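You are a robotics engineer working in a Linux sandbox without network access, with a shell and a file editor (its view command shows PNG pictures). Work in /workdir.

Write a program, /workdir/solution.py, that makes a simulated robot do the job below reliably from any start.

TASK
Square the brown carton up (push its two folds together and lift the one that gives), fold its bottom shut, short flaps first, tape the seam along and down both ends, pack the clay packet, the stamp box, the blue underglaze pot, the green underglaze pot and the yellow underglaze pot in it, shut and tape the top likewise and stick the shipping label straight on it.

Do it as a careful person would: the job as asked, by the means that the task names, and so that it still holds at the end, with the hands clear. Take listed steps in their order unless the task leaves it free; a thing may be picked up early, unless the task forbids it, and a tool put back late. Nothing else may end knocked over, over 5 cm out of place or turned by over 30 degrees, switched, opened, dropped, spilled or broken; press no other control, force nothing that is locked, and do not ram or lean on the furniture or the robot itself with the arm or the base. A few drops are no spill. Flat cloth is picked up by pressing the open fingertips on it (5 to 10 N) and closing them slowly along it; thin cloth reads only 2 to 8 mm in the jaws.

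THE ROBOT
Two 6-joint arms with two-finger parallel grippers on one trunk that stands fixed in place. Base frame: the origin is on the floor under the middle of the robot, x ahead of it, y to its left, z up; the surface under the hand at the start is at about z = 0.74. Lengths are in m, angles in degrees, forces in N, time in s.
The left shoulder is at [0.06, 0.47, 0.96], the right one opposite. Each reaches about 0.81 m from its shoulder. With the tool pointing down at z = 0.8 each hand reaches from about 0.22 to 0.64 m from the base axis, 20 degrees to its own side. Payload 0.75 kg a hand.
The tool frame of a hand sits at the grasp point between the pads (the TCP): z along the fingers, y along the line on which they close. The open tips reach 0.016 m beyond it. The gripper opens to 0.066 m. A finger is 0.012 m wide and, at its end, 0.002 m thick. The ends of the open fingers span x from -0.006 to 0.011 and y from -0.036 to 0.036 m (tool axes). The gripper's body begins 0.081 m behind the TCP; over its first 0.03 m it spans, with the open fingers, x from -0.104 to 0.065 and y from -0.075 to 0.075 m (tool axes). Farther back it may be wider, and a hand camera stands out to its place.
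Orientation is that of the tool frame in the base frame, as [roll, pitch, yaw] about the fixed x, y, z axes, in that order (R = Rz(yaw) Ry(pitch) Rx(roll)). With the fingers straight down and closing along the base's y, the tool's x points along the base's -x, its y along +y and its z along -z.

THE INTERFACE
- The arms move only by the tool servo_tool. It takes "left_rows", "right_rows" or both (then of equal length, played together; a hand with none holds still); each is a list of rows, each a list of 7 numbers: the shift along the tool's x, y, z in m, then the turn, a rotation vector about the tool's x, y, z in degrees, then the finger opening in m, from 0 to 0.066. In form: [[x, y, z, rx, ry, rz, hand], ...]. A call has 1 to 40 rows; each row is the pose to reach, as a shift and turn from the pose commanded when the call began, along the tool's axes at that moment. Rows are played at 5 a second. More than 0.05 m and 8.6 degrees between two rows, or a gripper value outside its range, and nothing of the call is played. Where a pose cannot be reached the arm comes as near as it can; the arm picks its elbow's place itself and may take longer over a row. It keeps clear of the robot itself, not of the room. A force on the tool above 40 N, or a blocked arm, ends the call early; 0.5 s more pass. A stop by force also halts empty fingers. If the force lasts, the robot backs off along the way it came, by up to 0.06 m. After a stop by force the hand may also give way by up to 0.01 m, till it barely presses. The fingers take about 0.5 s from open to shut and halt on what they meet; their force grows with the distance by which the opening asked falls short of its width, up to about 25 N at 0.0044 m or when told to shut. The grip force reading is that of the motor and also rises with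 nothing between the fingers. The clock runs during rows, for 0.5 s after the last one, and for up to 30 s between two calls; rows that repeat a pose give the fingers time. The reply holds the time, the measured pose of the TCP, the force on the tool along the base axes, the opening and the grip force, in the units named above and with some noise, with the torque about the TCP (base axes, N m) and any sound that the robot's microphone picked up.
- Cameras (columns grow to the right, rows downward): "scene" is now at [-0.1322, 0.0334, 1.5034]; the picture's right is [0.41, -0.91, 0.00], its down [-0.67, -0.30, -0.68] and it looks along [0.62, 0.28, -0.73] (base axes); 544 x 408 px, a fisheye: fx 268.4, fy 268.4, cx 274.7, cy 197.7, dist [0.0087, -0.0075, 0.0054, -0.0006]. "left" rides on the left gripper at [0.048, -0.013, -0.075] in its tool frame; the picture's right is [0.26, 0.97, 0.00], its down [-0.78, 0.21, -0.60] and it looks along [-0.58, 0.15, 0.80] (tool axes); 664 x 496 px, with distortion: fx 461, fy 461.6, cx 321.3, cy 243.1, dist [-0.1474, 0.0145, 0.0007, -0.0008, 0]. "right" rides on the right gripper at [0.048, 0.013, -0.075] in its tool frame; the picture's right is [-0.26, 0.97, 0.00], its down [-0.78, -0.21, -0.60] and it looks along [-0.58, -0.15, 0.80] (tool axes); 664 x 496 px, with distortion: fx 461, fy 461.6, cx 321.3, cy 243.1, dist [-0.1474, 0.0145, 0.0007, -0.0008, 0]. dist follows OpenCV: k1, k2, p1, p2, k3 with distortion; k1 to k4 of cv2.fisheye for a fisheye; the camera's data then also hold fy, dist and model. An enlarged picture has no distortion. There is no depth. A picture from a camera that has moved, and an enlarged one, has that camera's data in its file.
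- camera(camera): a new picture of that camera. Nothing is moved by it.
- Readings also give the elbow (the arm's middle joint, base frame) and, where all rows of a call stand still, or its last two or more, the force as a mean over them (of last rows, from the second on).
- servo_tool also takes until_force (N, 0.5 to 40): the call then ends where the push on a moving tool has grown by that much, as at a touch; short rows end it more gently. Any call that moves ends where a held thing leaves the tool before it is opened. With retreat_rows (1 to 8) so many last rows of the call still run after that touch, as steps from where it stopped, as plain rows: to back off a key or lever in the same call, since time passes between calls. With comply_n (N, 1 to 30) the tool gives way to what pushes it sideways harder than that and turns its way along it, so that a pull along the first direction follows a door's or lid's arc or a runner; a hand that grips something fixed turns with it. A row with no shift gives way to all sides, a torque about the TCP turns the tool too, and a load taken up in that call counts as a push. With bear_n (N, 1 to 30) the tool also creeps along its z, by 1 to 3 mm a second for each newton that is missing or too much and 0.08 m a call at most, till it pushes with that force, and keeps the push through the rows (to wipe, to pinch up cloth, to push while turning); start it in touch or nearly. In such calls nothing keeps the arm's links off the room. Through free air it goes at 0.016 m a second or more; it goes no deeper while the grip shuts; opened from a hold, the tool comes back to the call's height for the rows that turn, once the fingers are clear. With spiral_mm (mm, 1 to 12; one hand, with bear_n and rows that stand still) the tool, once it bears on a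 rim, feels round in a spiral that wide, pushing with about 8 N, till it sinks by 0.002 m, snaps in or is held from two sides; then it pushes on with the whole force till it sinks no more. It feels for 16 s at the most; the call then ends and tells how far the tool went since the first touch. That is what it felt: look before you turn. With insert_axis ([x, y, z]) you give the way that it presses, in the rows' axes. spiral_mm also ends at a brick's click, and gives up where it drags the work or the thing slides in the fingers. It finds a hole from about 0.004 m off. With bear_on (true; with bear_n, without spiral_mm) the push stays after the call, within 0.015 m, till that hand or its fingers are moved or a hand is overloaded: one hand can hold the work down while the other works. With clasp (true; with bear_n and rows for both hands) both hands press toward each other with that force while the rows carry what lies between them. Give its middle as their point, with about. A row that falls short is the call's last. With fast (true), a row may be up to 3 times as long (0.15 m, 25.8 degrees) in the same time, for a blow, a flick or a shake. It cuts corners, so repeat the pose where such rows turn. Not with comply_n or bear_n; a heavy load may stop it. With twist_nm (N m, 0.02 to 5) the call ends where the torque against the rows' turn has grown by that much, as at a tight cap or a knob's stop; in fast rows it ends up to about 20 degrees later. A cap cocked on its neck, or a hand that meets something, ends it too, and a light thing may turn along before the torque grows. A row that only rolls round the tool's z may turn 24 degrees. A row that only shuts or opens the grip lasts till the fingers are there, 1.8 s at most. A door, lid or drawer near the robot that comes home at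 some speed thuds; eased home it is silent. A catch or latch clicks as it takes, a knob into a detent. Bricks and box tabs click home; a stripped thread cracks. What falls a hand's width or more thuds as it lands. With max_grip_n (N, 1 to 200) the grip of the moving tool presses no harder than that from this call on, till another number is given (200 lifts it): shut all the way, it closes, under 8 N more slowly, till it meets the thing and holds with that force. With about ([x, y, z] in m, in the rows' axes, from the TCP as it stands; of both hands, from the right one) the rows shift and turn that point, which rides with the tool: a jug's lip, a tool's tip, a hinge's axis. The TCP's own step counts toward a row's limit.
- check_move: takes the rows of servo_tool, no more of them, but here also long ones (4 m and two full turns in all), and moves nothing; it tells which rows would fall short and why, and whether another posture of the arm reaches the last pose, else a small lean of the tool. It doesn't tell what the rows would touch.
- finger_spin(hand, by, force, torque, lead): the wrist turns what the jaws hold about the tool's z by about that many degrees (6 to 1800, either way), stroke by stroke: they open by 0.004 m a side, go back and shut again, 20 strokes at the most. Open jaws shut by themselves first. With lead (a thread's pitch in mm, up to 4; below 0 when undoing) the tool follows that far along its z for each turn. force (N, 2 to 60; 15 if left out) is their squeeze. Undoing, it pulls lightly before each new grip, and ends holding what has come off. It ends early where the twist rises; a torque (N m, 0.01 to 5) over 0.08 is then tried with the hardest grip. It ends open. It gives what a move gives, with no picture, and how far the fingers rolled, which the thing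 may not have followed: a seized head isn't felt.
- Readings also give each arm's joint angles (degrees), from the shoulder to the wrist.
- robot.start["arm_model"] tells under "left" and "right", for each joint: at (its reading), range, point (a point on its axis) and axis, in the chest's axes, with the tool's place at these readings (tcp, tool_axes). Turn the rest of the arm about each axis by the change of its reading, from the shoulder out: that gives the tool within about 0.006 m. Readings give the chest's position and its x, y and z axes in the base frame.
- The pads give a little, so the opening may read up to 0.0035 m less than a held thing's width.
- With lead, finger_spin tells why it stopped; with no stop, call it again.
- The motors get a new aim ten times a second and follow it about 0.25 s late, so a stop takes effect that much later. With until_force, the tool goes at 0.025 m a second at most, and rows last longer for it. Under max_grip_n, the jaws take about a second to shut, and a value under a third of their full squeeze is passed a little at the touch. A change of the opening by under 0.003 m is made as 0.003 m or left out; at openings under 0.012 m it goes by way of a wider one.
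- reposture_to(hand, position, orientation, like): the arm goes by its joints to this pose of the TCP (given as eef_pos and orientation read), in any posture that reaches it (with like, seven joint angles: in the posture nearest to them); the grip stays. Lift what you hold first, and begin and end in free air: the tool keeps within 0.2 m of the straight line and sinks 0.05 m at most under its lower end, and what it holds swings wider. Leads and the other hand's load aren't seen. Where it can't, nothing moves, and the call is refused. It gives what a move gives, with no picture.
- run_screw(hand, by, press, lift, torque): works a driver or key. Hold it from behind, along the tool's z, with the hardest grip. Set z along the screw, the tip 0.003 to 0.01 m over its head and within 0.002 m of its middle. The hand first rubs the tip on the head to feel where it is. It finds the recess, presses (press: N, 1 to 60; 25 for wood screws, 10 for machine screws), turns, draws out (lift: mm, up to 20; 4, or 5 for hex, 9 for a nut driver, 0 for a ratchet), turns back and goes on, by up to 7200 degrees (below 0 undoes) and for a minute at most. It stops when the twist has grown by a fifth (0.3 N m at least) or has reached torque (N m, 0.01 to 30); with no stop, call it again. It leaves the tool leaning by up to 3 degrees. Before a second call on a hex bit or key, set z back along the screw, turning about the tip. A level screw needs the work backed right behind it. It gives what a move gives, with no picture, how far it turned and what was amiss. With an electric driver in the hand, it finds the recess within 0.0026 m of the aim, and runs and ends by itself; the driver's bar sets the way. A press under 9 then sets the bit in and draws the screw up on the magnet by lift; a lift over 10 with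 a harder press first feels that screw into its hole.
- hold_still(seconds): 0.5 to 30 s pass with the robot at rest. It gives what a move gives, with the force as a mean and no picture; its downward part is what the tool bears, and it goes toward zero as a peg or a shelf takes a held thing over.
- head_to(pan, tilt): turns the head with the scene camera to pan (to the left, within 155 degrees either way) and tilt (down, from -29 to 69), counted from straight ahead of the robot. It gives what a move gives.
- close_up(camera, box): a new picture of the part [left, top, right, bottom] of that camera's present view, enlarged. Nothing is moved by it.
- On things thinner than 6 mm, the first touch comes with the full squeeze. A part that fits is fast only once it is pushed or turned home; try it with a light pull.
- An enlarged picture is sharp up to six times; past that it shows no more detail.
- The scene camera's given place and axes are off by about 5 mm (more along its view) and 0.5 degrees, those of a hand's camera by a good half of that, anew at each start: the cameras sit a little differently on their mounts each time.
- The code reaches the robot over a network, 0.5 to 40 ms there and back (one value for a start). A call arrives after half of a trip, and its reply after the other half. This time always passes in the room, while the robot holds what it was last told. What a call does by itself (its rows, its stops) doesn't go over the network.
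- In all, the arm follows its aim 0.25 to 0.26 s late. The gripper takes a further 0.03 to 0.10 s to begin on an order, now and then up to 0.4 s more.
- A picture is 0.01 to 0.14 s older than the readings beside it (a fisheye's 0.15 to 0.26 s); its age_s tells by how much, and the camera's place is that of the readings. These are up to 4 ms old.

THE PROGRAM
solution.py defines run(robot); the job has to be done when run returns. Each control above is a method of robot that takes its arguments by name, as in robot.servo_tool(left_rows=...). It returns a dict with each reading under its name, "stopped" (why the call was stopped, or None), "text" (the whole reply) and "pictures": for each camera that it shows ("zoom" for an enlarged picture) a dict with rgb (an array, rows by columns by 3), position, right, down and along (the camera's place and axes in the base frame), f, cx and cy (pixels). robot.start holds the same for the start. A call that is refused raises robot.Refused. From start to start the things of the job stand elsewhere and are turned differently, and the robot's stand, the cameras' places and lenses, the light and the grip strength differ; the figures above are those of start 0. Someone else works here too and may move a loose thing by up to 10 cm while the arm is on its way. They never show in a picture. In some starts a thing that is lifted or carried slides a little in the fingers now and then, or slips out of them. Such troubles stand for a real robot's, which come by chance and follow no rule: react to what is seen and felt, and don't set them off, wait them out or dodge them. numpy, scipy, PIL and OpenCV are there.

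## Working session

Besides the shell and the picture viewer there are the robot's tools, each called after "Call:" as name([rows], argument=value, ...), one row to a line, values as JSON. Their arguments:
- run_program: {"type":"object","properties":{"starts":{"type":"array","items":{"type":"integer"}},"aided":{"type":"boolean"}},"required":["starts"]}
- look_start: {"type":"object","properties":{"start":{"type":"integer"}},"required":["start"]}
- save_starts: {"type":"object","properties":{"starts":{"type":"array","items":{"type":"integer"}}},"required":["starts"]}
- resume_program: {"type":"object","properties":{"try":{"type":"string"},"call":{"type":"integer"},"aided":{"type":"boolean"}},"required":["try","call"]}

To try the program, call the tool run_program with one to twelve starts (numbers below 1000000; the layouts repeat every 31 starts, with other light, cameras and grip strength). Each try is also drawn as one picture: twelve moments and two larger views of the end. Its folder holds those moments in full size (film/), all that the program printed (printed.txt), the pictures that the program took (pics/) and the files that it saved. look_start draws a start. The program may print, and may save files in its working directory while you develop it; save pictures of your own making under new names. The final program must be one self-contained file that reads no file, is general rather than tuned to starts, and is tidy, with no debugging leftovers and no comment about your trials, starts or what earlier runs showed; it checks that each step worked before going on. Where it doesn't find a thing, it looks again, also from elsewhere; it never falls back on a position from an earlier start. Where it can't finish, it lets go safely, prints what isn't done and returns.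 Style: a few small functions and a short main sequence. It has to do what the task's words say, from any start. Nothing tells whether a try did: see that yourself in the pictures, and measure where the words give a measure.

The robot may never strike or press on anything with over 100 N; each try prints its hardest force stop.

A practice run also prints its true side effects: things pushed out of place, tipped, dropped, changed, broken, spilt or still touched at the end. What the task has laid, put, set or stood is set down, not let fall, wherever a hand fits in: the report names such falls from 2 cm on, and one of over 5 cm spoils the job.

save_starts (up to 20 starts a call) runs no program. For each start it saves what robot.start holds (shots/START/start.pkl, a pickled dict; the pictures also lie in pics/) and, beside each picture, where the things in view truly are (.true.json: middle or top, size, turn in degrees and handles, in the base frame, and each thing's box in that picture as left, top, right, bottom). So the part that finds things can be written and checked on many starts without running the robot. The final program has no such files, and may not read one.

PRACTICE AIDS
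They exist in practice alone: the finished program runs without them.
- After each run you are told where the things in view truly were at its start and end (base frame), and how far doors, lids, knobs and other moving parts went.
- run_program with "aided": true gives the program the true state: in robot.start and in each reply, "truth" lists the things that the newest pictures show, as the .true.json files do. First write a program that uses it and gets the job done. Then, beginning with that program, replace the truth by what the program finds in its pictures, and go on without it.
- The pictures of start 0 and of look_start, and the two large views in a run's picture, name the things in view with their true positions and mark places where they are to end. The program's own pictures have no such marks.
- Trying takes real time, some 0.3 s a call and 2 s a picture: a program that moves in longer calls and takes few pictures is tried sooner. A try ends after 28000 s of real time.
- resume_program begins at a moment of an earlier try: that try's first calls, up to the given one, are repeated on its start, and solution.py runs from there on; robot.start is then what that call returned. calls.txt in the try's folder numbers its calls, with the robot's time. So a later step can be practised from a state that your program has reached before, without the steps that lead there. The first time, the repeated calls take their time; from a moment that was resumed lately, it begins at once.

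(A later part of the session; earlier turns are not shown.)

```bash
cd /workdir && cat tmp/ts.py; echo -----; cat tmp/tu.py; echo -----; cat dev/dbg.py dev/full.py dev/p7_main.py dev/f.sh dev/b.sh; echo ----; cat dev/e28.py
```

```text
import sys; sys.path.insert(0,'tmp')
from tq import *
SIG=vec(1.2,.4,.4,3,1.5,1.5,3,3,3,.3,.3,.3)
def camera(a,p,q,x):
    (p0,R0),(p1,R1)=a.chain(q)[:2],a.chain(q+x[:6])[:2]
    return corrected_pose(p,p1+R1@(R0.T@(p['position']-p0)+x[6:9]/1000)-p['position'],R1@turned(x[9:12])@R0.T)
def corrected_pose(p,s,Q): return dict(p,position=p['position']+s,**{k:Q@p[k] for k in('right','down','along')})
def marks(a,shots,goods,x,span):
    M=[]
    for k,(p,q) in enumerate(shots):
        c=camera(a,p,q,x)
        for i,g in enumerate(goods):
            s=fit_good(c,[g.kind],[g],span,g.kind)
            if s: M.append((k,i,project(c,level(s.p,TABLE+g.kind.height))[0],s.score))
    return M
def lsq(a,shots,goods,M,ns=1.5,px=1):
    tops=np.array([level(g.p,TABLE+g.kind.height) for g in goods])
    def res(v):
        x=v[:12]*SIG; P=tops+v[12:].reshape(-1,2)@[X,Y]*ns/1000; U={k:project(camera(a,*shots[k],x),P) for k in {m[0] for m in M}}
        return np.r_[np.concatenate([U[k][i]-u for k,i,u,_ in M])/px,v*.7]
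    v=np.zeros(12+2*len(goods)); v=least_squares(res,v,loss='soft_l1').x; s=least_squares(res,v,loss='cauchy',f_scale=1.5); return s.x[:12]*SIG,s.fun[:2*len(M)].reshape(-1,2)
def jobq(side):
    if not hasattr(jobq,'c'):
        f=open('runs/125_start9/state.pkl','rb'); jobq.c=[]
        while 1:
            try: jobq.c.append(pickle.load(f))
            except EOFError: break
    return [s[side]['q'] for s in jobq.c if s[side]['p'][2]<.92][::5]
def err(a,side,x,ref):
    E=np.array([np.r_[(a.chain(q+x[:6])[0]-a.chain(q+ref[:6])[0])*1000,rotvec(a.chain(q+x[:6])[1]@a.chain(q+ref[:6])[1].T)] for q in jobq(side)]); return np.sqrt((E**2).mean(0))
def goods_of(d):
    f=open(d+'/state.pkl','rb')
    while 1:
        st=pickle.load(f)
        if st['bench']: return [Good(*v[:3],GOODS[n][0]) for n,v in st['bench']['goods'].items()]
def one(k):
    d='runs/126_'+k[0]; a=arm_of(k[1]); shots=[(pic(r),r['arms'][a.sign<0][3]) for r in recs(d) if r['cam']==k[1]][1:]; goods=goods_of(d)
    x,_=lsq(a,shots,goods,marks(a,shots[:8],goods,np.zeros(12),.04)); M=marks(a,shots,goods,x,.012)
    return [(dict(p,rgb=None),q) for p,q in shots],[tuple(g[:3])+(tuple(g.kind[:6]),) for g in goods],M,x
if __name__=='__main__':
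    from multiprocessing import Pool
    cv2.setNumThreads(1)
    with Pool(2) as pool: O=dict(zip(D,pool.map(one,list(D))))
    pickle.dump(O,open('tmp/ts.pkl','wb'))
    for k,(shots,goods,M,x0) in O.items():
        a=arm_of(k[1]); goods=[Good(*g[:3],Kind(*g[3],None)) for g in goods]; ref=fitm(k,['off','cam'])[0]; x,r=lsq(a,shots,goods,M)
        print(k,len(M),'px',np.median(abs(r)).round(2),np.percentile(abs(r),90).round(1),'none',err(a,k[1],x*0,ref),'all',err(a,k[1],x,ref),'coarse8',err(a,k[1],x0,ref)[:3]); print('     ',x,ref[:9])
-----
import sys; sys.path.insert(0,'tmp')
from ts import *
Ls=pickle.load(open('tmp/layouts.pkl','rb')); G=[np.array([level(v[0],.78) for v in l['goods'].values()]) for l in (Ls.values() if isinstance(Ls,dict) else Ls)]; C=np.array([g.mean(0) for g in G])
O=pickle.load(open('tmp/ts.pkl','rb')); side=sys.argv[1]; a=arm_of(side); print(C.min(0)*1000,C.max(0)*1000)
base=O[('start8',side)][0][0]; along=vec(-.58,.15*a.sign,.8); cpos=vec(.048,-.013*a.sign,-.075)
HP=np.array([(0,.036,.016),(0,-.036,.016),(0,.075,-.07),(0,-.075,-.07),(.065,0,-.063),(-.104,0,-.096),(0,0,-.2)])
def way(cam,roll,c):
    R=frame(c-cam,x=rot(Z,0)@np.cross(np.cross(c-cam,Z),c-cam))@rot(Z,roll)@frame(along,x=X).T; return cam-R@cpos,R
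def camera_at(q,x):
    p,q0=base; p0,R0=a.chain(q0)[:2]; p1,R1=a.chain(q)[:2]; return camera(a,corrected_pose(p,p1+R1@R0.T@(p['position']-p0)-p['position'],R1@R0.T),q,x)
FING=[np.array(f,np.float32) for f in([(0,140),(190,115),(190,150),(0,496)],[(450,185),(480,180),(664,300),(664,496),(500,496)])]
def info(q,g):
    u=project(camera_at(q,np.zeros(12)),g); um=u if a.sign>0 else np.c_[650-u[:,0],u[:,1]]
    ok=(u>25).all(1)&(u<(640,470)).all(1)&np.array([max(cv2.pointPolygonTest(f,tuple(map(float,v)),True) for f in FING)<-15 for v in um])
    J=[(project(camera_at(q,e*SIG*.1),g)-u)*10 for e in np.eye(12)]
    c=camera_at(q,np.zeros(12))
    for i in range(5):
        for d in(X,Y): h=g.copy(); h[i]+=d*.0015; J.append(project(c,h)-u)
    J=np.array(J)[:,ok].reshape(22,-1)/.6; return J@J.T
Jq=np.array([[np.r_[(a.chain(q+e*SIG[:6]*.1)[0]-a.chain(q)[0])*1e4,rotvec(a.chain(q+e*SIG[:6]*.1)[1]@a.chain(q)[1].T)*25] for e in np.eye(6)] for q in jobq(side)])
def sd(H): S=np.linalg.inv(H+np.eye(22))[:6,:6]; return np.einsum('nij,ik,nkj->j',Jq,S,Jq)/len(Jq)
ext=[C[i] for i in {*C.argmin(0)[:2],*C.argmax(0)[:2],(C[:,0]+C[:,1]).argmax(),(C[:,0]-C[:,1]).argmax(),(C[:,0]-C[:,1]).argmin(),(C[:,0]+C[:,1]).argmin()}]
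rng=np.random.default_rng(0); cand=[]; S=[0,6,12,20]
while len(cand)<500:
    cam=vec(rng.integers(4,13)*.05,rng.integers(-8,11)*.05,rng.integers(19,25)*.05); roll=rng.integers(-6,6)*30; good=True
    for c in ext:
        p,R=way(cam,roll,c); q=a.solve(p,R)
        if q is None or not(.2<norm(c-cam)<.62 and 20<q[4]<115 and abs(q[3])<115 and abs(q[5])<150 and q[1]<62 and q[2]>35 and (p+HP@R.T)[:,2].min()>.9 and (p+HP@R.T)[:,0].max()<.62): good=False; break
    if good: qs=[a.solve(*way(cam,roll,C[i])) for i in S]; cand.append((cam,roll,qs[0],[info(q,G[i]) for q,i in zip(qs,S)])) if all(q is not None for q in qs) else 0
cost=lambda I:np.mean([sd(sum(cand[i][3][j] for i in I)) for j in range(len(S))],0)
for N in(6,8):
    I=[]
    for it in range(N*3):
        if len(I)==N: I.pop(0)
        I.append(min((i for i in range(len(cand)) if i not in I),key=lambda i:cost(I+[i]).sum()))
    print(N,np.sqrt(cost(I)).round(2))
    for i in I: print('  ',(cand[i][0]*100).round(),cand[i][1],cand[i][2].round())
-----

# ---- DEV ONLY
import builtins, json, pickle
np.set_printoptions(precision=4, suppress=True, linewidth=200)
LOG = None
RESUME = None
CHECK = 0
def log(*a):
    global LOG
    if LOG is None: LOG = open('log.txt', 'w')
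    builtins.print(*a, file=LOG, flush=True)
def where():
    import traceback; return '>'.join(f.name for f in traceback.extract_stack() if 'solution' in f.filename and f.name not in('run','main','play','move','call','where','<lambda>','<genexpr>'))
def mm(v): return ','.join(str(int(round(x * 1000))) for x in v)
def ii(v): return ','.join(str(int(round(x))) for x in v)
Arm.__str__ = lambda s: f"{s.side[0].upper()} p{mm(s.p)} e{mm(s.p-s.goal.p)} r{ii(rotvec(s.R@s.goal.R.T))} f{ii(s.force)} w{s.width*1000:.0f} q{ii(s.q)} |"
_Robot = Robot
class Robot(_Robot):
    tag = bench = trace = None; cams = ()
    def snap(s, cam='scene'): return s.call('camera', camera=cam)['pictures'][cam]
    def __init__(s, api):
        s.n = 0; s.last = api.start; s.quiet = False; s.mem = {}; s.heard = []
        if RESUME:
            s.api = api; r0 = api.start if 'left_eef_pos' in api.start else api.hold_still(seconds=.5); st = min(pickle.loads(RESUME), key=lambda st: sum(norm(st[k]['p'] - r0[k + '_eef_pos']) for k in ('left', 'right'))); s.n = st['n'] + (r0 is not api.start); s.mem = st['mem']
            s.left, s.right = Arm.__new__(Arm), Arm.__new__(Arm); s.arms = (s.left, s.right)
            for a, k in zip(s.arms, ('left', 'right')): a.hold(0, ZERO, ZERO); a.__dict__.update(st[k]); a.goal = Way(*a.goal); a.goal_q = a.q
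            s.scene = dict(st['scene'], rgb=np.zeros((408, 544, 3), np.uint8)); s.correction = st.get('correction', (ZERO, np.eye(3), np.ones(3, np.float32)))
            if st.get('bench'):
                s.bench = Bench.__new__(Bench); s.bench.__dict__.update(dict(tube=None, box=None)); s.bench.__dict__.update({k: ({'tube': Tube, 'box': Box}.get(k, Place)(*v) if isinstance(v, tuple) else {n: Good(*p[:3], GOODS[n][p[3] if len(p) > 3 else 0]) for n, p in v.items()} if isinstance(v, dict) else v) for k, v in st['bench'].items()}, bot=s)
                s.bench.__dict__.setdefault('gun_home', s.bench.gun)
        else: super().__init__(api)
        s.sf = open('state.pkl', 'wb'); s.tf = open('truth.pkl', 'wb')
    def save(s):
        st = dict(n=s.n, mem=s.mem, scene={k: v for k, v in (s.scene or {}).items() if k != 'rgb'}, correction=s.correction, bench=s.bench and {k: (tuple(v) if isinstance(v, tuple) else {n: (*p[:3], int(p.kind is not GOODS[n][0])) for n, p in v.items()} if isinstance(v, dict) else v) for k, v in s.bench.__dict__.items() if k != 'bot'}, **{a.side: dict(a.__dict__, goal=tuple(a.goal)) for a in s.arms})
        pickle.dump(st, s.sf); s.sf.flush()
    def call(s, name, **kw):
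        if name == 'servo_tool' and CHECK:
            t = s.api.check_move(**{k: v for k, v in kw.items() if k.endswith('rows')})['text']
            if 'short' in t.replace('no row falls short','') or CHECK>1: log('   ? ', s.n + 1, where(), t[:400].replace('\n',' '))
        s.save(); s.n += 1
        r = s.last = super().call(name, **kw)
        if name in ('camera', 'close_up'):
            for k, p in r['pictures'].items(): pickle.dump(dict(n=s.n, cam=k, tag=s.tag, truth=r.get('truth'), pic=dict(p, rgb=cv2.imencode('.png', p['rgb'])[1]), correction=s.correction, arms=[(a.p, a.R, a.width, a.q) for a in s.arms]), s.tf); s.tf.flush()
        if name == 'servo_tool':
            extra = [l for l in r['text'].split('\n') if l and not l.startswith(('t:', 'left', 'right', 'chest', 'head', 'stops so far', 'truth'))]
            if extra: log('   !', s.n, where(), *[e[:300] for e in extra])
        return r
    def play(s, steps, options):
        for a in steps[0]:
            q = a.goal_q
            for i, st in enumerate(steps):
                q2 = a.solve(st[a].p, st[a].R, q)
                if q2 is None: log('   ! no IK', s.n + 1, a.side, i, mm(st[a].p), 'd', round(norm(st[a].p - st[a].R @ Z * HAND - a.shoulder), 3), where()); break
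                if np.abs(q2 - q).max() > 40: log('   ! jump', s.n + 1, a.side, i, ii(q), ii(q2))
                q = q2
        ok = super().play(steps, options)
        if not s.quiet or ok or s.trace: log(s.n, *steps[0])
        if s.trace: s.zoom(s.bench.box.top, s.trace); s.st(s.bench.box, '   '); [s.snap(c) for c in s.cams]
        return ok
    def truth(s):
        t = s.last.get('truth') or []
        return {x['name']: x for x in t}
    def angles(s):
        T = s.truth()
        log('   T', ' '.join(sorted(''.join(w[0] for w in k.split()[2:4]) + '=' + str(round(t['now'])) for k, t in T.items() if 'now' in t)), *[(mm(t.get('centre', t.get('top'))), t.get('yaw'), t.get('tilt')) for k, t in T.items() if k in ('brown carton', 'brown carton inside')])
    def st(s, box, k=''):
        T = s.truth(); B = lambda p: mm([(np.array(p) - box.top) @ a for a in (box.t, box.s, Z)])
        log(k, *[n[0] + ':' + B(T['brown carton ' + n + ' wall']['centre']) for n in ('left', 'right') if 'brown carton ' + n + ' wall' in T], *[a.side[0].upper() + B(a.tip()) + ' e' + mm(a.p - a.goal.p) for a in s.arms],
            ' '.join(sorted(''.join(w[0] for w in k.split()[2:4]) + '=' + str(round(t['now'])) for k, t in T.items() if 'now' in t and 'back wall' not in k and 'right wall' not in k)))
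    def gun(s):
        t = s.truth().get('red tape gun'); log('   G', t and {k: v for k, v in t.items() if k in ('centre', 'yaw', 'tilt', 'handles', 'foot_top_z')})
    def parts(s, word='carton'):
        for k, t in s.truth().items():
            if word in k: log('   P', k, *[t[x] for x in ('centre', 'top', 'size', 'yaw', 'tilt', 'now', 'foot_top_z') if x in t])
def rep(b,box,k=''):
    R=b.right; g=b.truth().get('red tape gun'); T=b.truth()
    ang=' '.join(sorted(''.join(w[0] for w in n.split()[2:4])+'='+str(round(t['now'])) for n,t in T.items() if 'now' in t and 'back wall' not in n and 'right wall' not in n))
    B=lambda p:mm([(np.array(p)-box.top)@a for a in(box.t,box.s,Z)])
    if not g: return log(k,'no gun',ang)
    h=np.array(g['handles'][0]); d=unit(np.array(g['centre'])-h); G0=R.R@GUN_GRIP.R.T; gz=unit(np.cross(d,G0[:,1])); gx=cos(11)*d-sin(11)*np.cross(gz,d); gy=np.cross(gz,gx)
    e=d@R.R; log(k,'pv',round(54-np.degrees(np.arctan2(e[0],e[2]))),round(np.degrees(np.arcsin(e[1]))+11),'true',B(h+gx*.235+gy*ROLLER[1]),'be',round(np.degrees(np.arctan2(-gx[2],-gx@box.t))),'ln',round(np.degrees(np.arcsin(gx@box.s))),'f',ii([R.force@a for a in(box.t,box.s,Z)]),*[n[0]+':'+B(T['brown carton '+n+' wall']['centre']) for n in('left',) if 'brown carton '+n+' wall' in T],*[x for x in ang.split() if 5<int(x[3:])<87])
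def loadpic(f):
    p = json.load(open(f[:-4] + '.json')); p['rgb'] = cv2.imread(f)[..., ::-1].copy()
    for k in ('position', 'right', 'down', 'along'): p[k] = np.array(p[k])
    return p
def run(api):
    b = Robot(api)
    try: main(b)
    except Failure as e:
        import traceback; log('FAILURE', e, [(f.name, f.lineno) for f in traceback.extract_tb(e.__traceback__)][1:])
    finally: b.save()
def true_goods(b):
    b.snap(); out={}
    for k,t in b.truth().items():
        n=k.replace(' underglaze','')
        if n in GOODS: out[n]=Place(np.array(t['centre']),t['yaw'] if 'pot' not in n else 90)
    return out
def true_box(b,z=None,near=110):
    b.snap(); T=b.truth(); C=lambda n:T.get('brown carton'+n) and np.array(T['brown carton'+n]['centre'])
    f,k,l,r=C(''),C(' back wall'),C(' left wall'),C(' right wall')
    if f is not None and k is not None: c=(f+k)/2; az=azimuth(f-k)+90
    elif l is not None and r is not None: c=(l+r)/2; az=azimuth(l-r)
    else: log('   no walls',[n for n in T if 'carton' in n]); return Box(*b.mem['box'])
    box=box_at(level(c,z or c[2]+.052),near+wrap(az-near,180)); b.mem['box']=tuple(box); log('   box',mm(box.top),round(azimuth(box.t),1),'c',mm(c),*([round(azimuth(l-r)%180,1)] if l is not None and r is not None else [])); return box
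def true_roller(b,box):
    b.snap(); R=b.right; g=b.truth().get('red tape gun')
    h=np.array(g['handles'][0]); d=unit(np.array(g['centre'])-h); G0=R.R@GUN_GRIP.R.T; gz=unit(np.cross(d,G0[:,1])); gx=cos(11)*d-sin(11)*np.cross(gz,d); gy=np.cross(gz,gx)
    return (h+gx*.235+gy*ROLLER[1]-box.top)@np.column_stack([box.t,box.s,Z])

def _tube(b):
    T=b.truth(); t=T.get('brown carton'); a=[(x['now'] if 'back' not in k else 180-x['now']) for k,x in T.items() if k.endswith('wall') and 'now' in x]
    return t and a and Tube(level(t['centre'],TABLE),t['yaw'],a[0])
def _box(T,guess):
    C=lambda n:T.get('brown carton'+n) and np.array(T['brown carton'+n]['centre']); y=(T.get('brown carton') or T.get('brown carton inside') or {}).get('yaw')
    a=[(x['now'] if 'back' not in k else 180-x['now']) for k,x in T.items() if k.endswith('wall') and 'now' in x]
    if y is None or not a: return None
    up=1 if guess.top[2]>.9 else -1; u=heading(y); n=heading(y+90*up); v=heading(y+a[0]*up)
    cs=[c+d for c,d in((C(''),v*.075+n*.00175),(C(' back wall'),-v*.075-n*.00175),(C(' left wall'),u*.1117),(C(' right wall'),-u*.1117)) if c is not None]
    A=lambda v,near:v*np.sign(v@near)
    return Box(level(np.mean(cs,axis=0),guess.top[2]),A(u,guess.t),A(v,guess.s))
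def see_tube(s,*a,f=Bench.see_tube):
    b=s.bot; b.tag=('tube',tuple(s.tube))
    try: x=f(s,*a)
    finally: b.tag=None
    t=_tube(b); log(b.n,'tube',mm(x.p),ii(x[1:]),*(['err',mm((x.p-t.p)[:2]),ii([x.yaw-t.yaw,x.angle-t.angle])] if t else [])); return x
def see_box(s,long,short,*a,f=Bench.see_box,**k):
    b=s.bot; L=np.broadcast_to(long,2); b.tag=('box',tuple(s.box._replace(flaps=(L[0],short,L[1],short))))
    try: x=f(s,long,short,*a,**k)
    finally: b.tag=None
    t=_box(b.truth(),x); log(b.n,'box',mm(x.top),round(azimuth(x.t)),'skew',round(skew(x)),*(['err',mm((x.top-t.top)[:2]),ii([azimuth(x.t)-azimuth(t.t),skew(x)-skew(t)])] if t else []),ii(x.flaps),flapstr(b)); return x
def flapstr(b): return ' '.join(sorted(''.join(w[0] for w in k.split()[2:4])+'='+str(round(t['now'])) for k,t in b.truth().items() if 'now' in t and 'wall' not in k and abs(t['now'])>2))
Bench.see_tube=see_tube; Bench.see_box=see_box
def far_view(b,box):
    R=b.right; w=R.touch(box.top-box.t*.21+Z*.02,frame(sloped(box.t,80),x=-box.t),OPEN,ZERO)
    b.swing({R:R.touch(w.p+Z*.09,w.R,OPEN,ZERO)}); b.fly({R:w}); b.snap('right'); b.rest(*b.arms); b.zoom(box.top-Z*.04,.17)
def lab(b):
    t=b.truth().get('shipping label'); L=b.left
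    log('   L',t and (mm(t['centre']),t['yaw'],t.get('tilt'),t.get('foot_top_z'),'tool',mm((np.array(t['centre'])-L.tip())@L.R)),'tip',mm(L.tip()),'e',mm(L.p-L.goal.p),'w',round(L.width*1e4))
NAMES='clear open stand spread short long flip flare pack back short2 long2 label'.split()
def main(b):
    b.quiet=True; B=b.bench=b.bench or Bench(b); b.mem['step']=b.mem.get('step','clear').replace('bring','spread')
    if B.box and B.box.flaps is None: B.box=B.box._replace(flaps=np.zeros(4))
    for i in range(NAMES.index(FIRST or b.mem['step']),NAMES.index(b.mem['step'] if LAST=='=' else LAST or NAMES[-1])+1):
        b.mem['step']=NAMES[i]; log('##',NAMES[i],b.n); persist(b,B,STEPS[i][1])


# ---------------------------------------------------------------- the job

STEPS = (('make room on the table', clear_the_table),
         ('square the carton up', open_carton),
         ('stand it bottom up', stand_up),
         ('spread the long bottom flaps', spread_bottom),
         ('fold the short bottom flaps', shut_short_flaps),
         ('shut and tape the bottom', seal),
         ('turn the carton over', turn_over),
         ('bend the top flaps out', flare),
         ('pack the goods', pack_all),
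         ('raise the top flaps', bring_back),
         ('fold the short top flaps', shut_short_flaps),
         ('shut and tape the top', seal),
         ('stick the label on', stick_label))


def persist(bot, bench, step):
    """Do a step. Where an arm meets something, back off, look at the carton and begin the step anew."""
    for _ in range(3):
        with suppress(Blocked):
            return step(bot, bench)
        log('BLOCKED', bot.n)
        bot.back_off(*bot.arms)
        bench.see_carton()
    raise Failure('the arms keep meeting something')


def run(robot):
    bot, to_do = Robot(robot), list(STEPS)
    try:
        bench = Bench(bot)
        for _, step in STEPS:
            persist(bot, bench, step)
            del to_do[0]
    except (Failure, robot.Refused) as trouble:
        print(f'Stopped: {trouble}. Not done: {"; ".join(name for name, _ in to_do)}.')
        with suppress(Failure, robot.Refused):
            bot.back_off(*bot.arms)
#!/bin/bash
# f.sh LAST|- [FIRST|-] [RUN:CALL ...] : build the full sequence; LAST '=' runs only the resumed step
cd /workdir; l=$1; f=$2; shift; shift; dev/b.sh full "$@"; printf "\nFIRST='%s'; LAST='%s'\n" "${f/-/}" "${l/-/}" >> solution.py
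#!/bin/bash
# b.sh NAME [RUN:CALL ...]   (the state that matches the resumed readings is picked)
cd /workdir; n=$1; shift; cat dev/p?_*.py dev/dbg.py > dev/all.py; cat dev/all.py dev/$n.py > solution.py
if [ -n "$1" ]; then python3 - "$@" <<'PY'
import sys,glob,pickle
out=[]
for a in sys.argv[1:]:
    r,c=a.split(':'); d=sorted(glob.glob(f'/workdir/runs/{r}*'))[0]
    f=open(d+'/state.pkl','rb'); st=[]
    while True:
        try: st.append(pickle.load(f))
        except EOFError: break
    out.append([x for x in st if x['n']==int(c)][-1]); print(d,c,out[-1]['mem'].get('step'))
open('/workdir/solution.py','a').write(f'\nRESUME = {pickle.dumps(out)!r}\n')
PY
fi
python3 -m py_compile solution.py
----
def main(b):
    b.quiet=True; B=b.bench=Bench(b); rng=np.random.default_rng(1)
    c=np.mean([g.p for g in B.goods.values()],axis=0)
    for arm in b.arms:
        along=vec(-.58,.15*arm.sign,.8); n=0; b.snap(arm.side)
        for _ in range(20000):
            cam=vec(rng.uniform(.22,.6),rng.uniform(-.2,.45) if arm.sign>0 else rng.uniform(-.3,.1),rng.uniform(1.0,1.2))
            d=c+rng.normal(0,.02,3)*(1,1,0)-cam
            if not .27<norm(d)<.5: continue
            R=frame(d,x=heading(rng.uniform(0,360)))@frame(along,x=X).T
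            w=Way(cam-R@vec(.048,-.013*arm.sign,-.075),R,OPEN,ZERO); q=arm.solve(w.p,R)
            if q is None or w.p[2]<.95 or not 12<q[4]<115 or abs(q[3])>100 or abs(q[5])>150 or q[1]>62 or q[2]<35 or norm(q-arm.goal_q)>150: continue
            if min(arm.chain(arm.goal_q+(q-arm.goal_q)*t)[0][2] for t in np.linspace(0,1,9))<.92: continue
            b.swing({arm:w}); b.snap(arm.side); n+=1
            if n>=26: break
        log(arm.side,n); b.rest(arm)
```

```bash
cd /workdir && cat tmp/tq.py | head -40; cat dev/mock.py; cat dev/mockx.py; cat dev/k.sh; cat dev/s.py
```

```text
import sys; sys.path.insert(0,'tmp')
from tp import *
D=pickle.load(open('tmp/tp.pkl','rb'))
def arm_of(side):
    a=Arm.__new__(Arm); a.sign=1 if side=='left' else -1; a.shoulder=vec(.06,.47*a.sign,.96); return a
def cols(a,r,qprev):
    p,R,w,q=r['arms'][a.sign<0]; c=r['pic']['position']; p0,R0,ax,pt=a.chain(q)
    J=np.vstack([np.cross(ax,c-pt).T*1000*np.pi/180,ax.T])
    M=np.block([[R,np.zeros((3,3))],[np.zeros((3,3)),R]])
    masses=[((pt[0]+pt[2])/2,.9,2),((pt[2]+pt[3])/2,.7,4),(pt[3]+R0@Z*.08,.9,6)]
    tau=sum(np.sum(ax*np.cross(m-pt,-Z*9.8*k),1)*(np.arange(6)<n) for m,k,n in masses)
    B=np.block([[np.eye(3),-np.cross(np.eye(3),c-a.shoulder).T*0],[np.zeros((3,3)),np.eye(3)]])
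    return dict(off=J,cam=M,flex=J*tau/np.array([1,5,3,.5,.6,1]),back=J*np.tanh(tau/.05),dir=J*np.sign(q-qprev),scale=J*(q-vec(40,20,90,0,60,0))/60,base=B[:,:3]),tau
PRI=dict(off=[3]*6,cam=[3,3,3,.3,.3,.3],flex=[1]*6,back=[1]*6,dir=[1]*6,scale=[1]*6,base=[3]*3)
def fitm(k,names,use=None):
    a=arm_of(k[1]); A=[];y=[];Ls=[];T=[]; qp=np.zeros(6)
    for r,(e,n,m,H) in D[k]:
        C,tau=cols(a,r,qp); qp=r['arms'][a.sign<0][3]
        L=np.linalg.cholesky(np.linalg.inv(np.linalg.inv(H+1e-4*np.eye(6))*4+np.diag([.5,.5,.5,.05,.05,.05])**2)).T
        A.append(np.hstack([C[n] for n in names])); y.append(e); Ls.append(L); T.append(r['arms'][a.sign<0][0]-r['pic']['position'])
    pri=1/np.concatenate([PRI[n] for n in names]); I=range(len(A)) if use is None else use
    x=least_squares(lambda x:np.r_[np.concatenate([Ls[i]@(A[i]@x-y[i]) for i in I]),pri*x],np.zeros(len(pri)),loss='soft_l1',f_scale=2).x
    tcp=lambda e,t:np.r_[e[:3]+np.cross(np.radians(e[3:]),t)*1000,e[3:]]
    res=np.array([tcp(y[i]-A[i]@x,T[i]) for i in range(len(A))]); chi=np.mean([np.sum((Ls[i]@(A[i]@x-y[i]))**2) for i in range(len(A))])/6
    return x,res,chi
if __name__=='__main__':
  for names in(['off','cam'],['off','cam','flex'],['off','cam','back'],['off','cam','dir'],['off','cam','scale'],['off','cam','flex','back','dir','scale']):
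    print(names)
    for k in D:
        x,res,chi=fitm(k,names); print('  ',k[0][5:],k[1][0],round(chi,1),np.sqrt((res**2).mean(0)),x[:6],x[6:9] if len(x)<13 else '',x[12:18] if len(x)<20 else '')
# kinematic dry run of solution.py with layouts as perception: mock.py STARTS [q]
import sys,os,pickle,runpy,numpy as np,importlib.util,time
from scipy.spatial.transform import Rotation as Ro
os.chdir('/workdir/tmp'); spec=importlib.util.spec_from_file_location('sol','/workdir/solution.py'); S=importlib.util.module_from_spec(spec); spec.loader.exec_module(S); g=S.__dict__
Ls=pickle.load(open('layouts.pkl','rb'))
class Api:
    def __init__(s,n):
        s.start=pickle.load(open(f'/workdir/shots/{n}/start.pkl','rb')); s.t=0
        s.k={k:g['Arm'](k,s.start) for k in('left','right')}
        s.c={k:(a.p,a.R) for k,a in s.k.items()}; s.w={k:.066 for k in s.k}
        if g.get('RESUME'):
            st=pickle.loads(g['RESUME'])
            for k in s.k: s.c[k]=st[k]['command']; s.k[k].q=st[k]['q']
    def reply(s):
        r=dict(stopped=None,text='',pictures={})
        for k,(p,R) in s.c.items():
            q=s.k[k].solve(p,R,s.k[k].q); s.k[k].q=s.k[k].q if q is None else q
            r.update({k+'_eef_pos':p,k+'_orientation':Ro.from_matrix(R).as_euler('xyz',degrees=True),k+'_contact_force':np.zeros(3),k+'_width':s.w[k],k+'_joint angles':np.insert(s.k[k].q,2,0)})
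        return r
    def servo_tool(s,**kw):
        for k in s.k:
            rows=kw.get(k+'_rows')
            if rows:
                assert len(rows)<=40,len(rows); a=np.array([[0]*7]+rows,float); assert a[1:,6].min()>=0 and a[:,6].max()<=.066
                assert np.linalg.norm(np.diff(a[:,:3],axis=0),axis=1).max()<=.05
                Q=Ro.from_rotvec(a[:,3:6],degrees=True); m=np.degrees((Q[:-1].inv()*Q[1:]).magnitude()).max(); assert m<=8.6,m
                p,R=s.c[k]; lo=999; fast=0
                for row,Qi in zip(a[1:],Q[1:]):
                    q=s.k[k].solve(p+R@row[:3],R@Qi.as_matrix(),s.k[k].q)
                    if q is not None: fast=max(fast,abs(q-s.k[k].q).max()); s.k[k].q=q; lo=min(lo,abs(q[4]))
                if fast>25: g['log']('   ! wrist',k,'min q5',round(lo),'step',round(fast),where())
                s.c[k]=(p+R@a[-1,:3],R@Q[-1].as_matrix()); s.w[k]=a[-1,6]; n=len(rows)
        s.t+=n/5+.5
        return s.reply()
    def __getattr__(s,n): return lambda **kw:s.reply()
def where():
    import traceback; return [(f.name,f.lineno) for f in traceback.extract_stack() if 'solution' in f.filename and f.name not in('run','main','play','move','call','fly','swing','<genexpr>')]
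def patch(l):
    P=lambda v:S.Place(*v)
    def init(s,bot):
        s.bot=bot; bot.rest(*bot.arms); s.near,s.left=l['table']; s.label=P(l['label']); s.flat=P(l['flat']); s.goods={k:S.Good(*P(v),S.GOODS[k][0]) for k,v in l['goods'].items()}; s.gun=P(l['gun'] or (S.vec(.564,-.617,.769),-2)); s.gun_home=s.gun
    S.Bench.__init__=init; S.Bench.see_good=lambda s,n,*a:s.goods[n]; S.Bench.see_flat=lambda s:s.flat; S.Bench.see_gun=lambda s:s.gun
    S.Robot.zoom=S.Robot.picture=S.Robot.look=S.Robot.snap=lambda *a:None
    S.fit_good=lambda pic,name,gs,*a:gs[0]; S.holds=lambda *a:True; S.Arm.trim=lambda s:None; S.Arm.compensate0=getattr(S.Arm,'compensate0',S.Arm.compensate)
    def comp(s,way): s.compensate0(way); return way.p,way.R
    S.Arm.compensate=comp
    if os.path.exists('/workdir/dev/mockx.py'): exec(open('/workdir/dev/mockx.py').read(),dict(S=S,l=l,np=np))
for n in (range(31) if sys.argv[1]=='all' else eval(sys.argv[1]+',')):
    patch(Ls[n]); S.LOG=None; api=Api(n); g['run'](api); S.LOG and S.LOG.close()
    t=open('log.txt').read().split('\n'); pat=tuple(os.environ.get('G','').split('|')) if os.environ.get('G') else ()
    print(n,f'{api.t:.0f}s',*[l for l in t if l.startswith(('   !','FAIL')+pat) or (len(sys.argv)>2 and l[:1].isdigit())],sep='\n' if len(sys.argv)>2 else ' ')
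def slide(bot,flat,goal,spots,f=S.__dict__.setdefault("slide0",S.slide_flat)): f(bot,flat,goal,spots); bot.bench.flat=goal
S.slide_flat=slide
def st(s,*a):
    s.bot.rest(*s.bot.arms); s.k=getattr(s,'k',0)+1; s.tube=s.tube._replace(angle=32 if s.k==1 else 89); return s.tube
S.Bench.see_tube=st; S.Bench.tube=S.Bench.box=None
def sb(s,l,h,free=None): s.bot.rest(*(s.bot.arms if free is None else free)); s.box=s.box._replace(flaps=np.array([l,h]*2)); return s.box
S.Bench.see_box=sb
S.rep=lambda *a:None





S.Roller.see_hanging=S.Roller.see_roller=lambda *a,**k:(0,0)
S.tape_shows=lambda *a:True
def go(s,*a,f=S.__dict__.setdefault('go0',S.Roller.go),**k): f(s,*a,**k); return ['rip']
S.Roller.go=go
S.Robot.st=lambda *a:None
S.far_view=lambda *a:None
def sb(s,l,h,free=None):
    s.bot.rest(*(s.bot.arms if free is None else free)); f,n=np.broadcast_to(l,2); s.box=s.box._replace(flaps=np.array([f,h,n,h])); return s.box
S.Bench.see_box=sb
S.Bench.see_label=lambda s:s.label
S.lab=lambda *a:None
S.Robot.truth=lambda s:{'shipping label':{'centre':s.bench.box.top+s.bench.box.s*.03}} if s.mem.get('step')=='label' else {}
def tg(bot,*a,f=S.__dict__.setdefault('tg0',S.tape)):
    r=S.Arm.read
    def rd(s,x): r(s,x); s.width=.025
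    S.Arm.read=rd
    try: f(bot,*a); return True
    finally: S.Arm.read=r
S.tape=tg
S.Roller.follow=lambda s,a,p,k=0: s.go((a,.012,p,1,9))
S.find_held_label=lambda p,c,y:S.Place(c,y-6)
S.check_label=lambda bot,box:None
S.find_tube=lambda *a:None
S.Roller.hangs_well=lambda s:True
S.Roller.seen_off=lambda *a,**k:S.ZERO
#!/bin/bash
cd /workdir; python3 dev/mock.py $1 2>&1 | sed 's/! wrist right min q5 1[0-9] step [23][0-9] \[[^]]*\]//g; s/  */ /g' | cut -c1-${W:-260} | awk '{ if (NF>2) print; else ok=ok" "$1":"$2 } END {print "ok" ok}'
#!/usr/bin/env python3
# s.py RUN... : one compact line per start
import sys,glob,re
for r in sys.argv[1:]:
  for d in sorted(glob.glob(f'/workdir/runs/{r}*')):
    out=[]; n={}
    for l in open(d+'/log.txt'):
        l=l.strip().replace('np.float64','')
        if l.startswith('##'): out.append('#'+':'.join(l.split()[1:]))
        elif l.startswith('!') and 'heard' not in l:
            m=re.match(r'! (\d+) (\S+) stopped in row (\d+) \((\w)\w+ \w+\): (.{0,26})',l)
            out.append('!'+(f"{m[1]} {'>'.join(m[2].split('>')[-2:])} {m[4]} {m[5]}" if m else l[2:60])+';')
        elif l.startswith('!') and re.search('thud|crack|tear|clat|bang',l): out.append('!'+re.sub(r' \S+ heard:','',l[2:])[:40]+';')
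        elif l.startswith('strip'): out.append('['+re.sub(r"[\[\]' ]+",' ',l[6:]).replace('rip','r').strip()+']')
        elif l.startswith('shows'): out.append('w'+l.split()[2])
        elif l.startswith(('stuck','FAIL','off','again','BLOCK')): out.append(re.sub(r" q[-0-9,]*|[(')]",'',l)[:170]+';')
        elif l.startswith('over '): out.append('o'+l.split(',')[-1].strip("')"))
        elif l.startswith('clasp'): out.append('('+l.split()[1]+')')
        elif re.match(r'\d+ box',l): out.append('b')
        elif re.match(r'\d+ tube',l): out.append('t'+l.split()[3].split(',')[1])
        elif re.match(r'\d+ flat',l): out.append('f')
        elif l.startswith('gun ') and 'score' not in l: out.append('g')
    out=[o for o in out if not re.match(r'!\d+ \w*>set_down . the force on the tool chan',o)]
    print(d.split('/')[-1],re.sub(r'(?<=\bb) (?=b\b)|(?<=b) (?=b\b)','',' '.join(out)), open(d+'/printed.txt').read()[-200:].strip())
```

```bash
cd /workdir && cat dev/p5_items.py dev/p6_label.py
```

```text
# ---------------------------------------------------------------- the goods

CARRY_HEIGHT, PARKED = TABLE + 0.14, 0.345

# The way of each just over the carton's floor (along the seam, across it); it pushes the one before to the end wall.
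# The flat goods lie at the ends, so that the short flaps have room to fold in.
PACKING = {'stamp box': [(-0.042, 0.016)], 'clay packet': [(0.028, 0.016), (-0.028, 0.016), (0.05, 0.016)],
           'yellow pot': [(-0.018, 0.016), (0.034, 0.016), (0.025, 0.049)],
           'blue pot': [(-0.024, 0.008), (-0.036, 0.016), (-0.026, 0.045)], 'green pot': [(0, 0)]}

# Points on the outside of the open hand (tool axes): the fingers, the rail and the two cameras.
HAND_POINTS = np.array([(x, y * side, z) for side in (1, -1) for x, y, z in (
    (0, 0.036, 0.016), (0, 0.046, -0.012), (0, 0.056, -0.04), (0.02, 0.075, -0.07), (-0.02, 0.075, -0.07), (0.065, 0.025, -0.063), (-0.104, 0.025, -0.096))])

# How a hand takes one of the goods: its closing line turned from the good's width, its lean about that line, and its roll.
Grasp = namedtuple('Grasp', 'arm twist lean roll')


def grasp_way(grasp, good, grip=None):
    toward = azimuth(good.p - grasp.arm.shoulder)
    closing = heading(toward + 90 + wrap(good.yaw + grasp.twist - toward - 90, 180))
    R = rot(closing, grasp.lean) @ rot(np.cross(Z, closing), grasp.roll) @ frame(-Z, closing)
    return Way(level(good.p, TABLE + good.kind.grasp), R, grip)


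def within_reach(arm, way):
    return arm.reaches(way) and arm.reaches(way._replace(p=level(way.p, CARRY_HEIGHT)))


def choose_grasp(bench, name, arms):
    """The most upright grasp that is within reach and keeps clear of the neighbours."""
    good, blocks, pot = bench.goods[name], bench.blocks(name), is_round(bench.goods[name].kind)

    def awkwardness(g):
        return abs(g.lean) + 3 * abs(g.roll) + (0 if pot else 1.5 * abs(g.twist)) + 35 * arms.index(g.arm)

    options = product(arms, range(-90, 90, 15) if pot else range(-16, 17, 8), range(-40, 41, 5), [0] if pot else range(-16, 17, 4))
    best, lowest = None, np.inf
    for grasp in sorted(map(Grasp._make, options), key=awkwardness):
        if awkwardness(grasp) > lowest:
            break
        way = grasp_way(grasp, good)
        if within_reach(grasp.arm, way):
            cost = awkwardness(grasp) + 3000 * max(0, 0.012 - clearance(way.p + HAND_POINTS @ way.R.T, blocks)) + 2 * abs(way.R[0, 1])
            if cost < lowest:
                best, lowest = grasp, cost
    if best is None:
        raise Failure(f'the {name} is out of reach')
    return best


def travel(bot, arm, way, height):
    """Up to that height, and on it to over way."""
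    if arm.goal.p[2] < height - 0.005:
        bot.fly({arm: arm.touch(level(arm.goal.p, height) + arm.goal.R @ Z * TIP, arm.goal.R)})
    bot.swing({arm: way._replace(p=level(way.p, height))})


def holds(arm, kind):
    return -0.008 < arm.width - kind.width < 0.005


def look_closely(bot, arm, way, name, good, height):
    travel(bot, arm, way, height)
    bot.fly({arm: Way(way.p - way.R @ vec(-0.012, 0, 0.04) + Z * abs(way.R[2, 0]) * 0.03)})
    seen = fit_good(bot.picture(arm), GOODS[name], [good], 0.02, good.kind)
    log('   seen', name, seen and (mm(seen.p - good.p), round(seen.yaw - good.yaw), round(seen.score, 2), seen.kind.height))
    return seen


def lift(bot, arm, way, kind, height):
    """Close the jaws at way. True if they come up with a thing of that kind."""
    bot.fly({arm: way._replace(p=way.p - way.R @ Z * 0.04)}, 0.1)
    if not bot.gets_through({arm: way}, 0.06) or norm(arm.p - way.p) > 0.009:
        log('   off', arm)
        return False
    bot.move({arm: [Way(grip=0)] * 6}, max_grip_n=18)
    log('   grip', arm.width)
    if not holds(arm, kind):
        return False
    arm.hold(kind.weight, ZERO, ZERO)
    drawn = way.p - way.R @ Z * 0.04
    bot.move({arm: [Way(drawn), Way(level(drawn, height))]}, 0.12)
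    return holds(arm, kind)


def let_go(bot, arm, opening, height):
    arm.hold(0, ZERO, ZERO)
    bot.move({arm: [Way(grip=opening)] * 3}, max_grip_n=200)
    bot.fly({arm: arm.touch(level(arm.goal.p, height) + arm.goal.R @ Z * TIP, arm.goal.R, None, ZERO)}, 0.12)


def pick(bot, bench, name, arms, height):
    for _ in range(6):
        good, grasp = bench.goods[name], choose_grasp(bench, name, arms)
        arm, way = grasp.arm, grasp_way(grasp, good, OPEN)
        seen = look_closely(bot, arm, way, name, good, height)
        if seen and seen.kind is not good.kind:
            bench.goods[name] = seen
        elif seen and lift(bot, arm, Way(level(seen.p, way.p[2]), rot(Z, seen.yaw - good.yaw) @ way.R), good.kind, height):
            return grasp
        else:
            let_go(bot, arm, OPEN, height)
            bot.rest(arm)
            bench.see_good(name)
    raise Failure(f'the {name} cannot be picked up')


def set_down(bot, arm, kind, point, height):
    for _ in range(3):
        if bot.gets_through({arm: Way(point - Z * 0.002)}, 0.04, until_force=14) or arm.p[2] < point[2] + 0.013:
            break
    log('   down', arm)
    let_go(bot, arm, kind.width + 0.008, height)


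def look_for_dropped(bot, bench, name):
    for arm in bot.arms:
        if arm.weight:
            bench.goods[name] = bench.goods[name]._replace(p=level(arm.p, TABLE))
            let_go(bot, arm, OPEN, max(arm.p[2], TOP_UP + 0.12))
            bot.rest(arm)
    bench.see_good(name)


def parking_spots(bench):
    """Along the near edge, to the left of where the carton will be handled."""
    for y in (0.54, 0.45, 0.36, 0.63):
        near = max(0.275, bench.near + (0.035 if y < bench.left + 0.04 else -0.08))
        yield from (vec(x, y, TABLE) for x in np.arange(near, bench.near + 0.25, 0.01))


def handover_spots(bench):
    """Beside the flat carton, the nearest to the left arm first."""
    spots = [vec(x, y, TABLE) for x in np.arange(bench.near + 0.05, 0.56, 0.02) for y in np.arange(-0.14, 0.16, 0.02)]
    flat = Block(bench.flat.p, bench.flat.yaw, 0.38, 0.26, 0.01)
    return sorted((p for p in spots if clearance(p, [flat]) > 0.05), key=lambda p: norm(p - bench.bot.left.shoulder))


def choose_spot(bench, name, grasp, held):
    """A free spot, and the waypoint that stands the good on it."""
    arm, kind, blocks = grasp.arm, bench.goods[name].kind, bench.blocks(name)
    room = np.array([(x * 0.053, y * (kind.length / 2 + 0.015), 0.01) for x, y in product(np.linspace(-1, 1, 7), repeat=2)])
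    upright = rot(held[:, 1] * (1, 1, 0), grasp.lean) @ frame(-Z, held[:, 1])
    parking = product((90, -90, 0, 180), parking_spots(bench)) if arm.sign > 0 else []
    nearer = ((azimuth(held[:, 1]) + turn, spot) for spot in handover_spots(bench) for turn in (0, 20, -20, 40, -40))
    for yaw, spot in chain(parking, nearer):
        way = Way(level(spot, TABLE + kind.grasp), rot(Z, yaw - azimuth(held[:, 1])) @ upright)
        if within_reach(arm, way) and clearance(spot + room @ rot(Z, -yaw), blocks) > 0:
            return Good(spot, yaw, 1, kind), way
    raise Failure(f'there is no room for the {name}')


def shift(bot, bench, name):
    """Carry one of the goods to a parking spot, or with the right hand to where the left one reaches it."""
    grasp = pick(bot, bench, name, bot.arms, CARRY_HEIGHT)
    arm = grasp.arm
    good, way = choose_spot(bench, name, grasp, arm.goal.R)
    travel(bot, arm, way, CARRY_HEIGHT)
    bot.fly({arm: Way(way.p + Z * 0.02)}, 0.1)
    set_down(bot, arm, good.kind, way.p, CARRY_HEIGHT)
    bench.goods[name] = good
    if good.p[1] < PARKED:
        bot.rest(arm)
        bench.see_good(name)


def clear_the_table(bot, bench):
    """Stand the goods aside, the nearest to the left arm first."""
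    for _ in range(12):
        waiting = [name for name, good in bench.goods.items() if good.p[1] < PARKED]
        if not waiting:
            return
        name = min(waiting, key=lambda name: norm(bench.goods[name].p - bot.left.shoulder))
        try:
            shift(bot, bench, name)
        except Dropped:
            look_for_dropped(bot, bench, name)
        except Blocked:
            bot.back_off(*bot.arms)
            bench.see_good(name)
    raise Failure('the goods cannot be stood aside')


def pack(bot, bench, name, box):
    left, height = bot.left, box.top[2] + 0.12
    bench.see_good(name)
    pick(bot, bench, name, [left], height)
    kind = bench.goods[name].kind
    path = [level(box.top + box.t * t + box.s * s, TABLE + 0.01 + kind.grasp) for t, s in PACKING[name]]
    travel(bot, left, Way(path[0], frame(-Z, x=-box.s)), height)
    bot.fly({left: Way(path[0] + Z * 0.07)}, 0.12)
    bot.gets_through({left: [Way(point + Z * 0.02) for point in path]}, 0.05)
    log('   in', left)
    set_down(bot, left, kind, path[-1], height)
    del bench.goods[name]


def pack_all(bot, bench):
    """The left hand packs, while the right one holds the carton by a flap."""
    for name in [name for name in PACKING for _ in range(3)]:
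        try:
            if name in bench.goods:
                pack(bot, bench, name, bench.see_box(LAID_OUT, -50, free=()))
        except Dropped:
            if clearance(level(bot.left.p, TABLE), [Block(bench.box.top, azimuth(bench.box.t), LENGTH, WIDTH, HEIGHT)]) < -0.01:
                let_go(bot, bot.left, bench.goods.pop(name).kind.width, TOP_UP + 0.12)
            else:
                look_for_dropped(bot, bench, name)
        except Blocked:
            bot.back_off(bot.left)
    if bench.goods:
        raise Failure('the goods keep slipping')
    let_go_of_short_flaps(bot, [bot.right], bench.box, 50)


# ---------------------------------------------------------------- the label

# In the label's axes, whose x points away from the hand: where it is pinched, and its corner as it hangs from the fingertips.
PINCH, HELD_CORNER = vec(-0.043, 0, 0), vec(-0.012, -0.038, 0.007)
# How far beside the seam its middle belongs.
LABEL_OFFSET = 0.028
# The sag of its corner makes the hanging label look turned by up to so many degrees.
SAG_TWIST = 12
# The joint angles near which the left hand lies level.
LEVEL_POSTURE = vec(30, 40, 100, -30, -35, -50)


def at_label(point, yaw, grip=None):
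    """The left fingertips at point, on the near end of a label that points along yaw."""
    return at_tip(point, rot(Z, yaw) @ rot(Y, 31) @ frame(heading(-42), x=heading(48)), grip)


def take_label(bot, label):
    left, point, back = bot.left, level(label.p, LABEL_LEVEL) + rot(Z, label.yaw) @ PINCH, -heading(label.yaw - 42)
    bot.swing({left: at_label(point + back * 0.04 + Z * 0.13, label.yaw, 0.03)}, near=LEVEL_POSTURE)
    bot.fly({left: at_label(point + back * 0.04 + Z * 0.008, label.yaw)}, 0.1)
    bot.move({left: [at_label(point + Z * 0.002, label.yaw)] + [Way(grip=grip) for grip in (0.02, 0.012, 0, 0, 0, 0)]}, 0.04)
    bot.zoom(point, .1); lab(bot)
    bot.move({left: [at_label(point + Z * up - heading(label.yaw) * back, label.yaw) for up, back in ((0.04, 0.01), (0.15, 0.03))]}, 0.05)
    lab(bot)


def aim_label(bot, middle, yaw):
    """Hold the label over middle. The place and the yaw to aim at, so that it really is there; None if the hand is empty."""
    aim = Place(middle, yaw)
    for _ in range(2):
        hover = rot(Z, yaw) @ vec(-0.01, 0, 0.1)
        bot.swing({bot.left: at_label(aim.p + hover, aim.yaw)}, 0.1, LEVEL_POSTURE)
        bot.call('hold_still', seconds=1)
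        corner = middle + hover + rot(Z, yaw) @ HELD_CORNER
        seen = find_held_label(bot.zoom(corner, 0.1), corner, yaw)
        lab(bot); log('   label', seen and (mm((seen.p - corner) @ rot(Z, yaw)), round(seen.yaw - yaw, 1), round(seen.score, 2)))
        if not seen:
            return None
        across, twist = heading(yaw + 90), seen.yaw - yaw
        aim = Place(aim.p - across * (across @ (seen.p - corner)), aim.yaw - twist * (abs(twist) > SAG_TWIST))
    return aim


def lay_label(bot, box, middle, aim):
    """Let the free end touch first, draw the held end back and down, and leave the label under the right hand's fingers."""
    left, right = bot.arms

    def held(along, up, grip=None):
        return at_label(aim.p + box.t * along + Z * up, aim.yaw, grip)

    def dab(along, up=0.0):
        return right.touch(middle + box.t * along + Z * up, frame(sloped(box.t, 70), y=box.s), 0.042, -Z * 7 * (up == 0))

    bot.move({left: [held(0.012, 0.065), held(0.028, 0.045), held(0.04, 0.022), held(0.046, 0.008)]}, 0.03)
    bot.zoom(middle, .13); lab(bot)
    bot.swing({right: dab(-0.02, 0.08)})
    bot.fly({right: dab(-0.02, 0.02)})
    bot.move({right: [dab(-0.02, 0.001), dab(-0.02)]}, 0.04)
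    bot.move({left: [held(0.046, 0.012, 0.014)] * 3})
    bot.move({left: held(0.08, 0.014)}, 0.03)
    bot.fly({left: held(0.11, 0.12)})
    bot.zoom(middle, .13); lab(bot)
    last = -0.02
    for along in (0.002, 0.024, 0.046, -0.044):
        bot.move({right: [dab(last, 0.001), dab(last, 0.018), dab(along, 0.018), dab(along, 0.001), dab(along), dab(along)]}, 0.05)
        last = along
    bot.move({right: [dab(last, 0.001), dab(last, 0.06)]})


def stick_label(bot, bench):
    """Lay the label lengthwise on the far half of the top, as the instruction sheet shows it."""
    for _ in range(4):
        box = bench.see_box(90, 90)
        middle, yaw = box.top + Z * BOARD + box.s * LABEL_OFFSET, azimuth(-box.t)
        take_label(bot, bench.see_label())
        aim = aim_label(bot, middle, yaw)
        if aim:
            lay_label(bot, box, middle, aim)
            return check_label(bot, bench.see_box(90, 90))
    raise Failure('the label cannot be picked up')


def check_label(bot, box):
    guess = Place(box.top + box.s * LABEL_OFFSET, azimuth(-box.t))
    shape = outline(oblong(0.114, 0.076, box.top[2] + BOARD), 10)
    label = bot.find('label on the carton', lambda picture: best_fit(paper(picture), shape, 'white', [guess], 0.04, 25, 0.55), box.top, 0.16)
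    lab(bot); log('   stuck', mm((label.p - box.top) @ np.column_stack([box.t, box.s])), round(label.yaw - guess.yaw, 1), round(label.score, 2))
    if abs(label.yaw - guess.yaw) > 10:
        raise Failure('the label is not straight')
```

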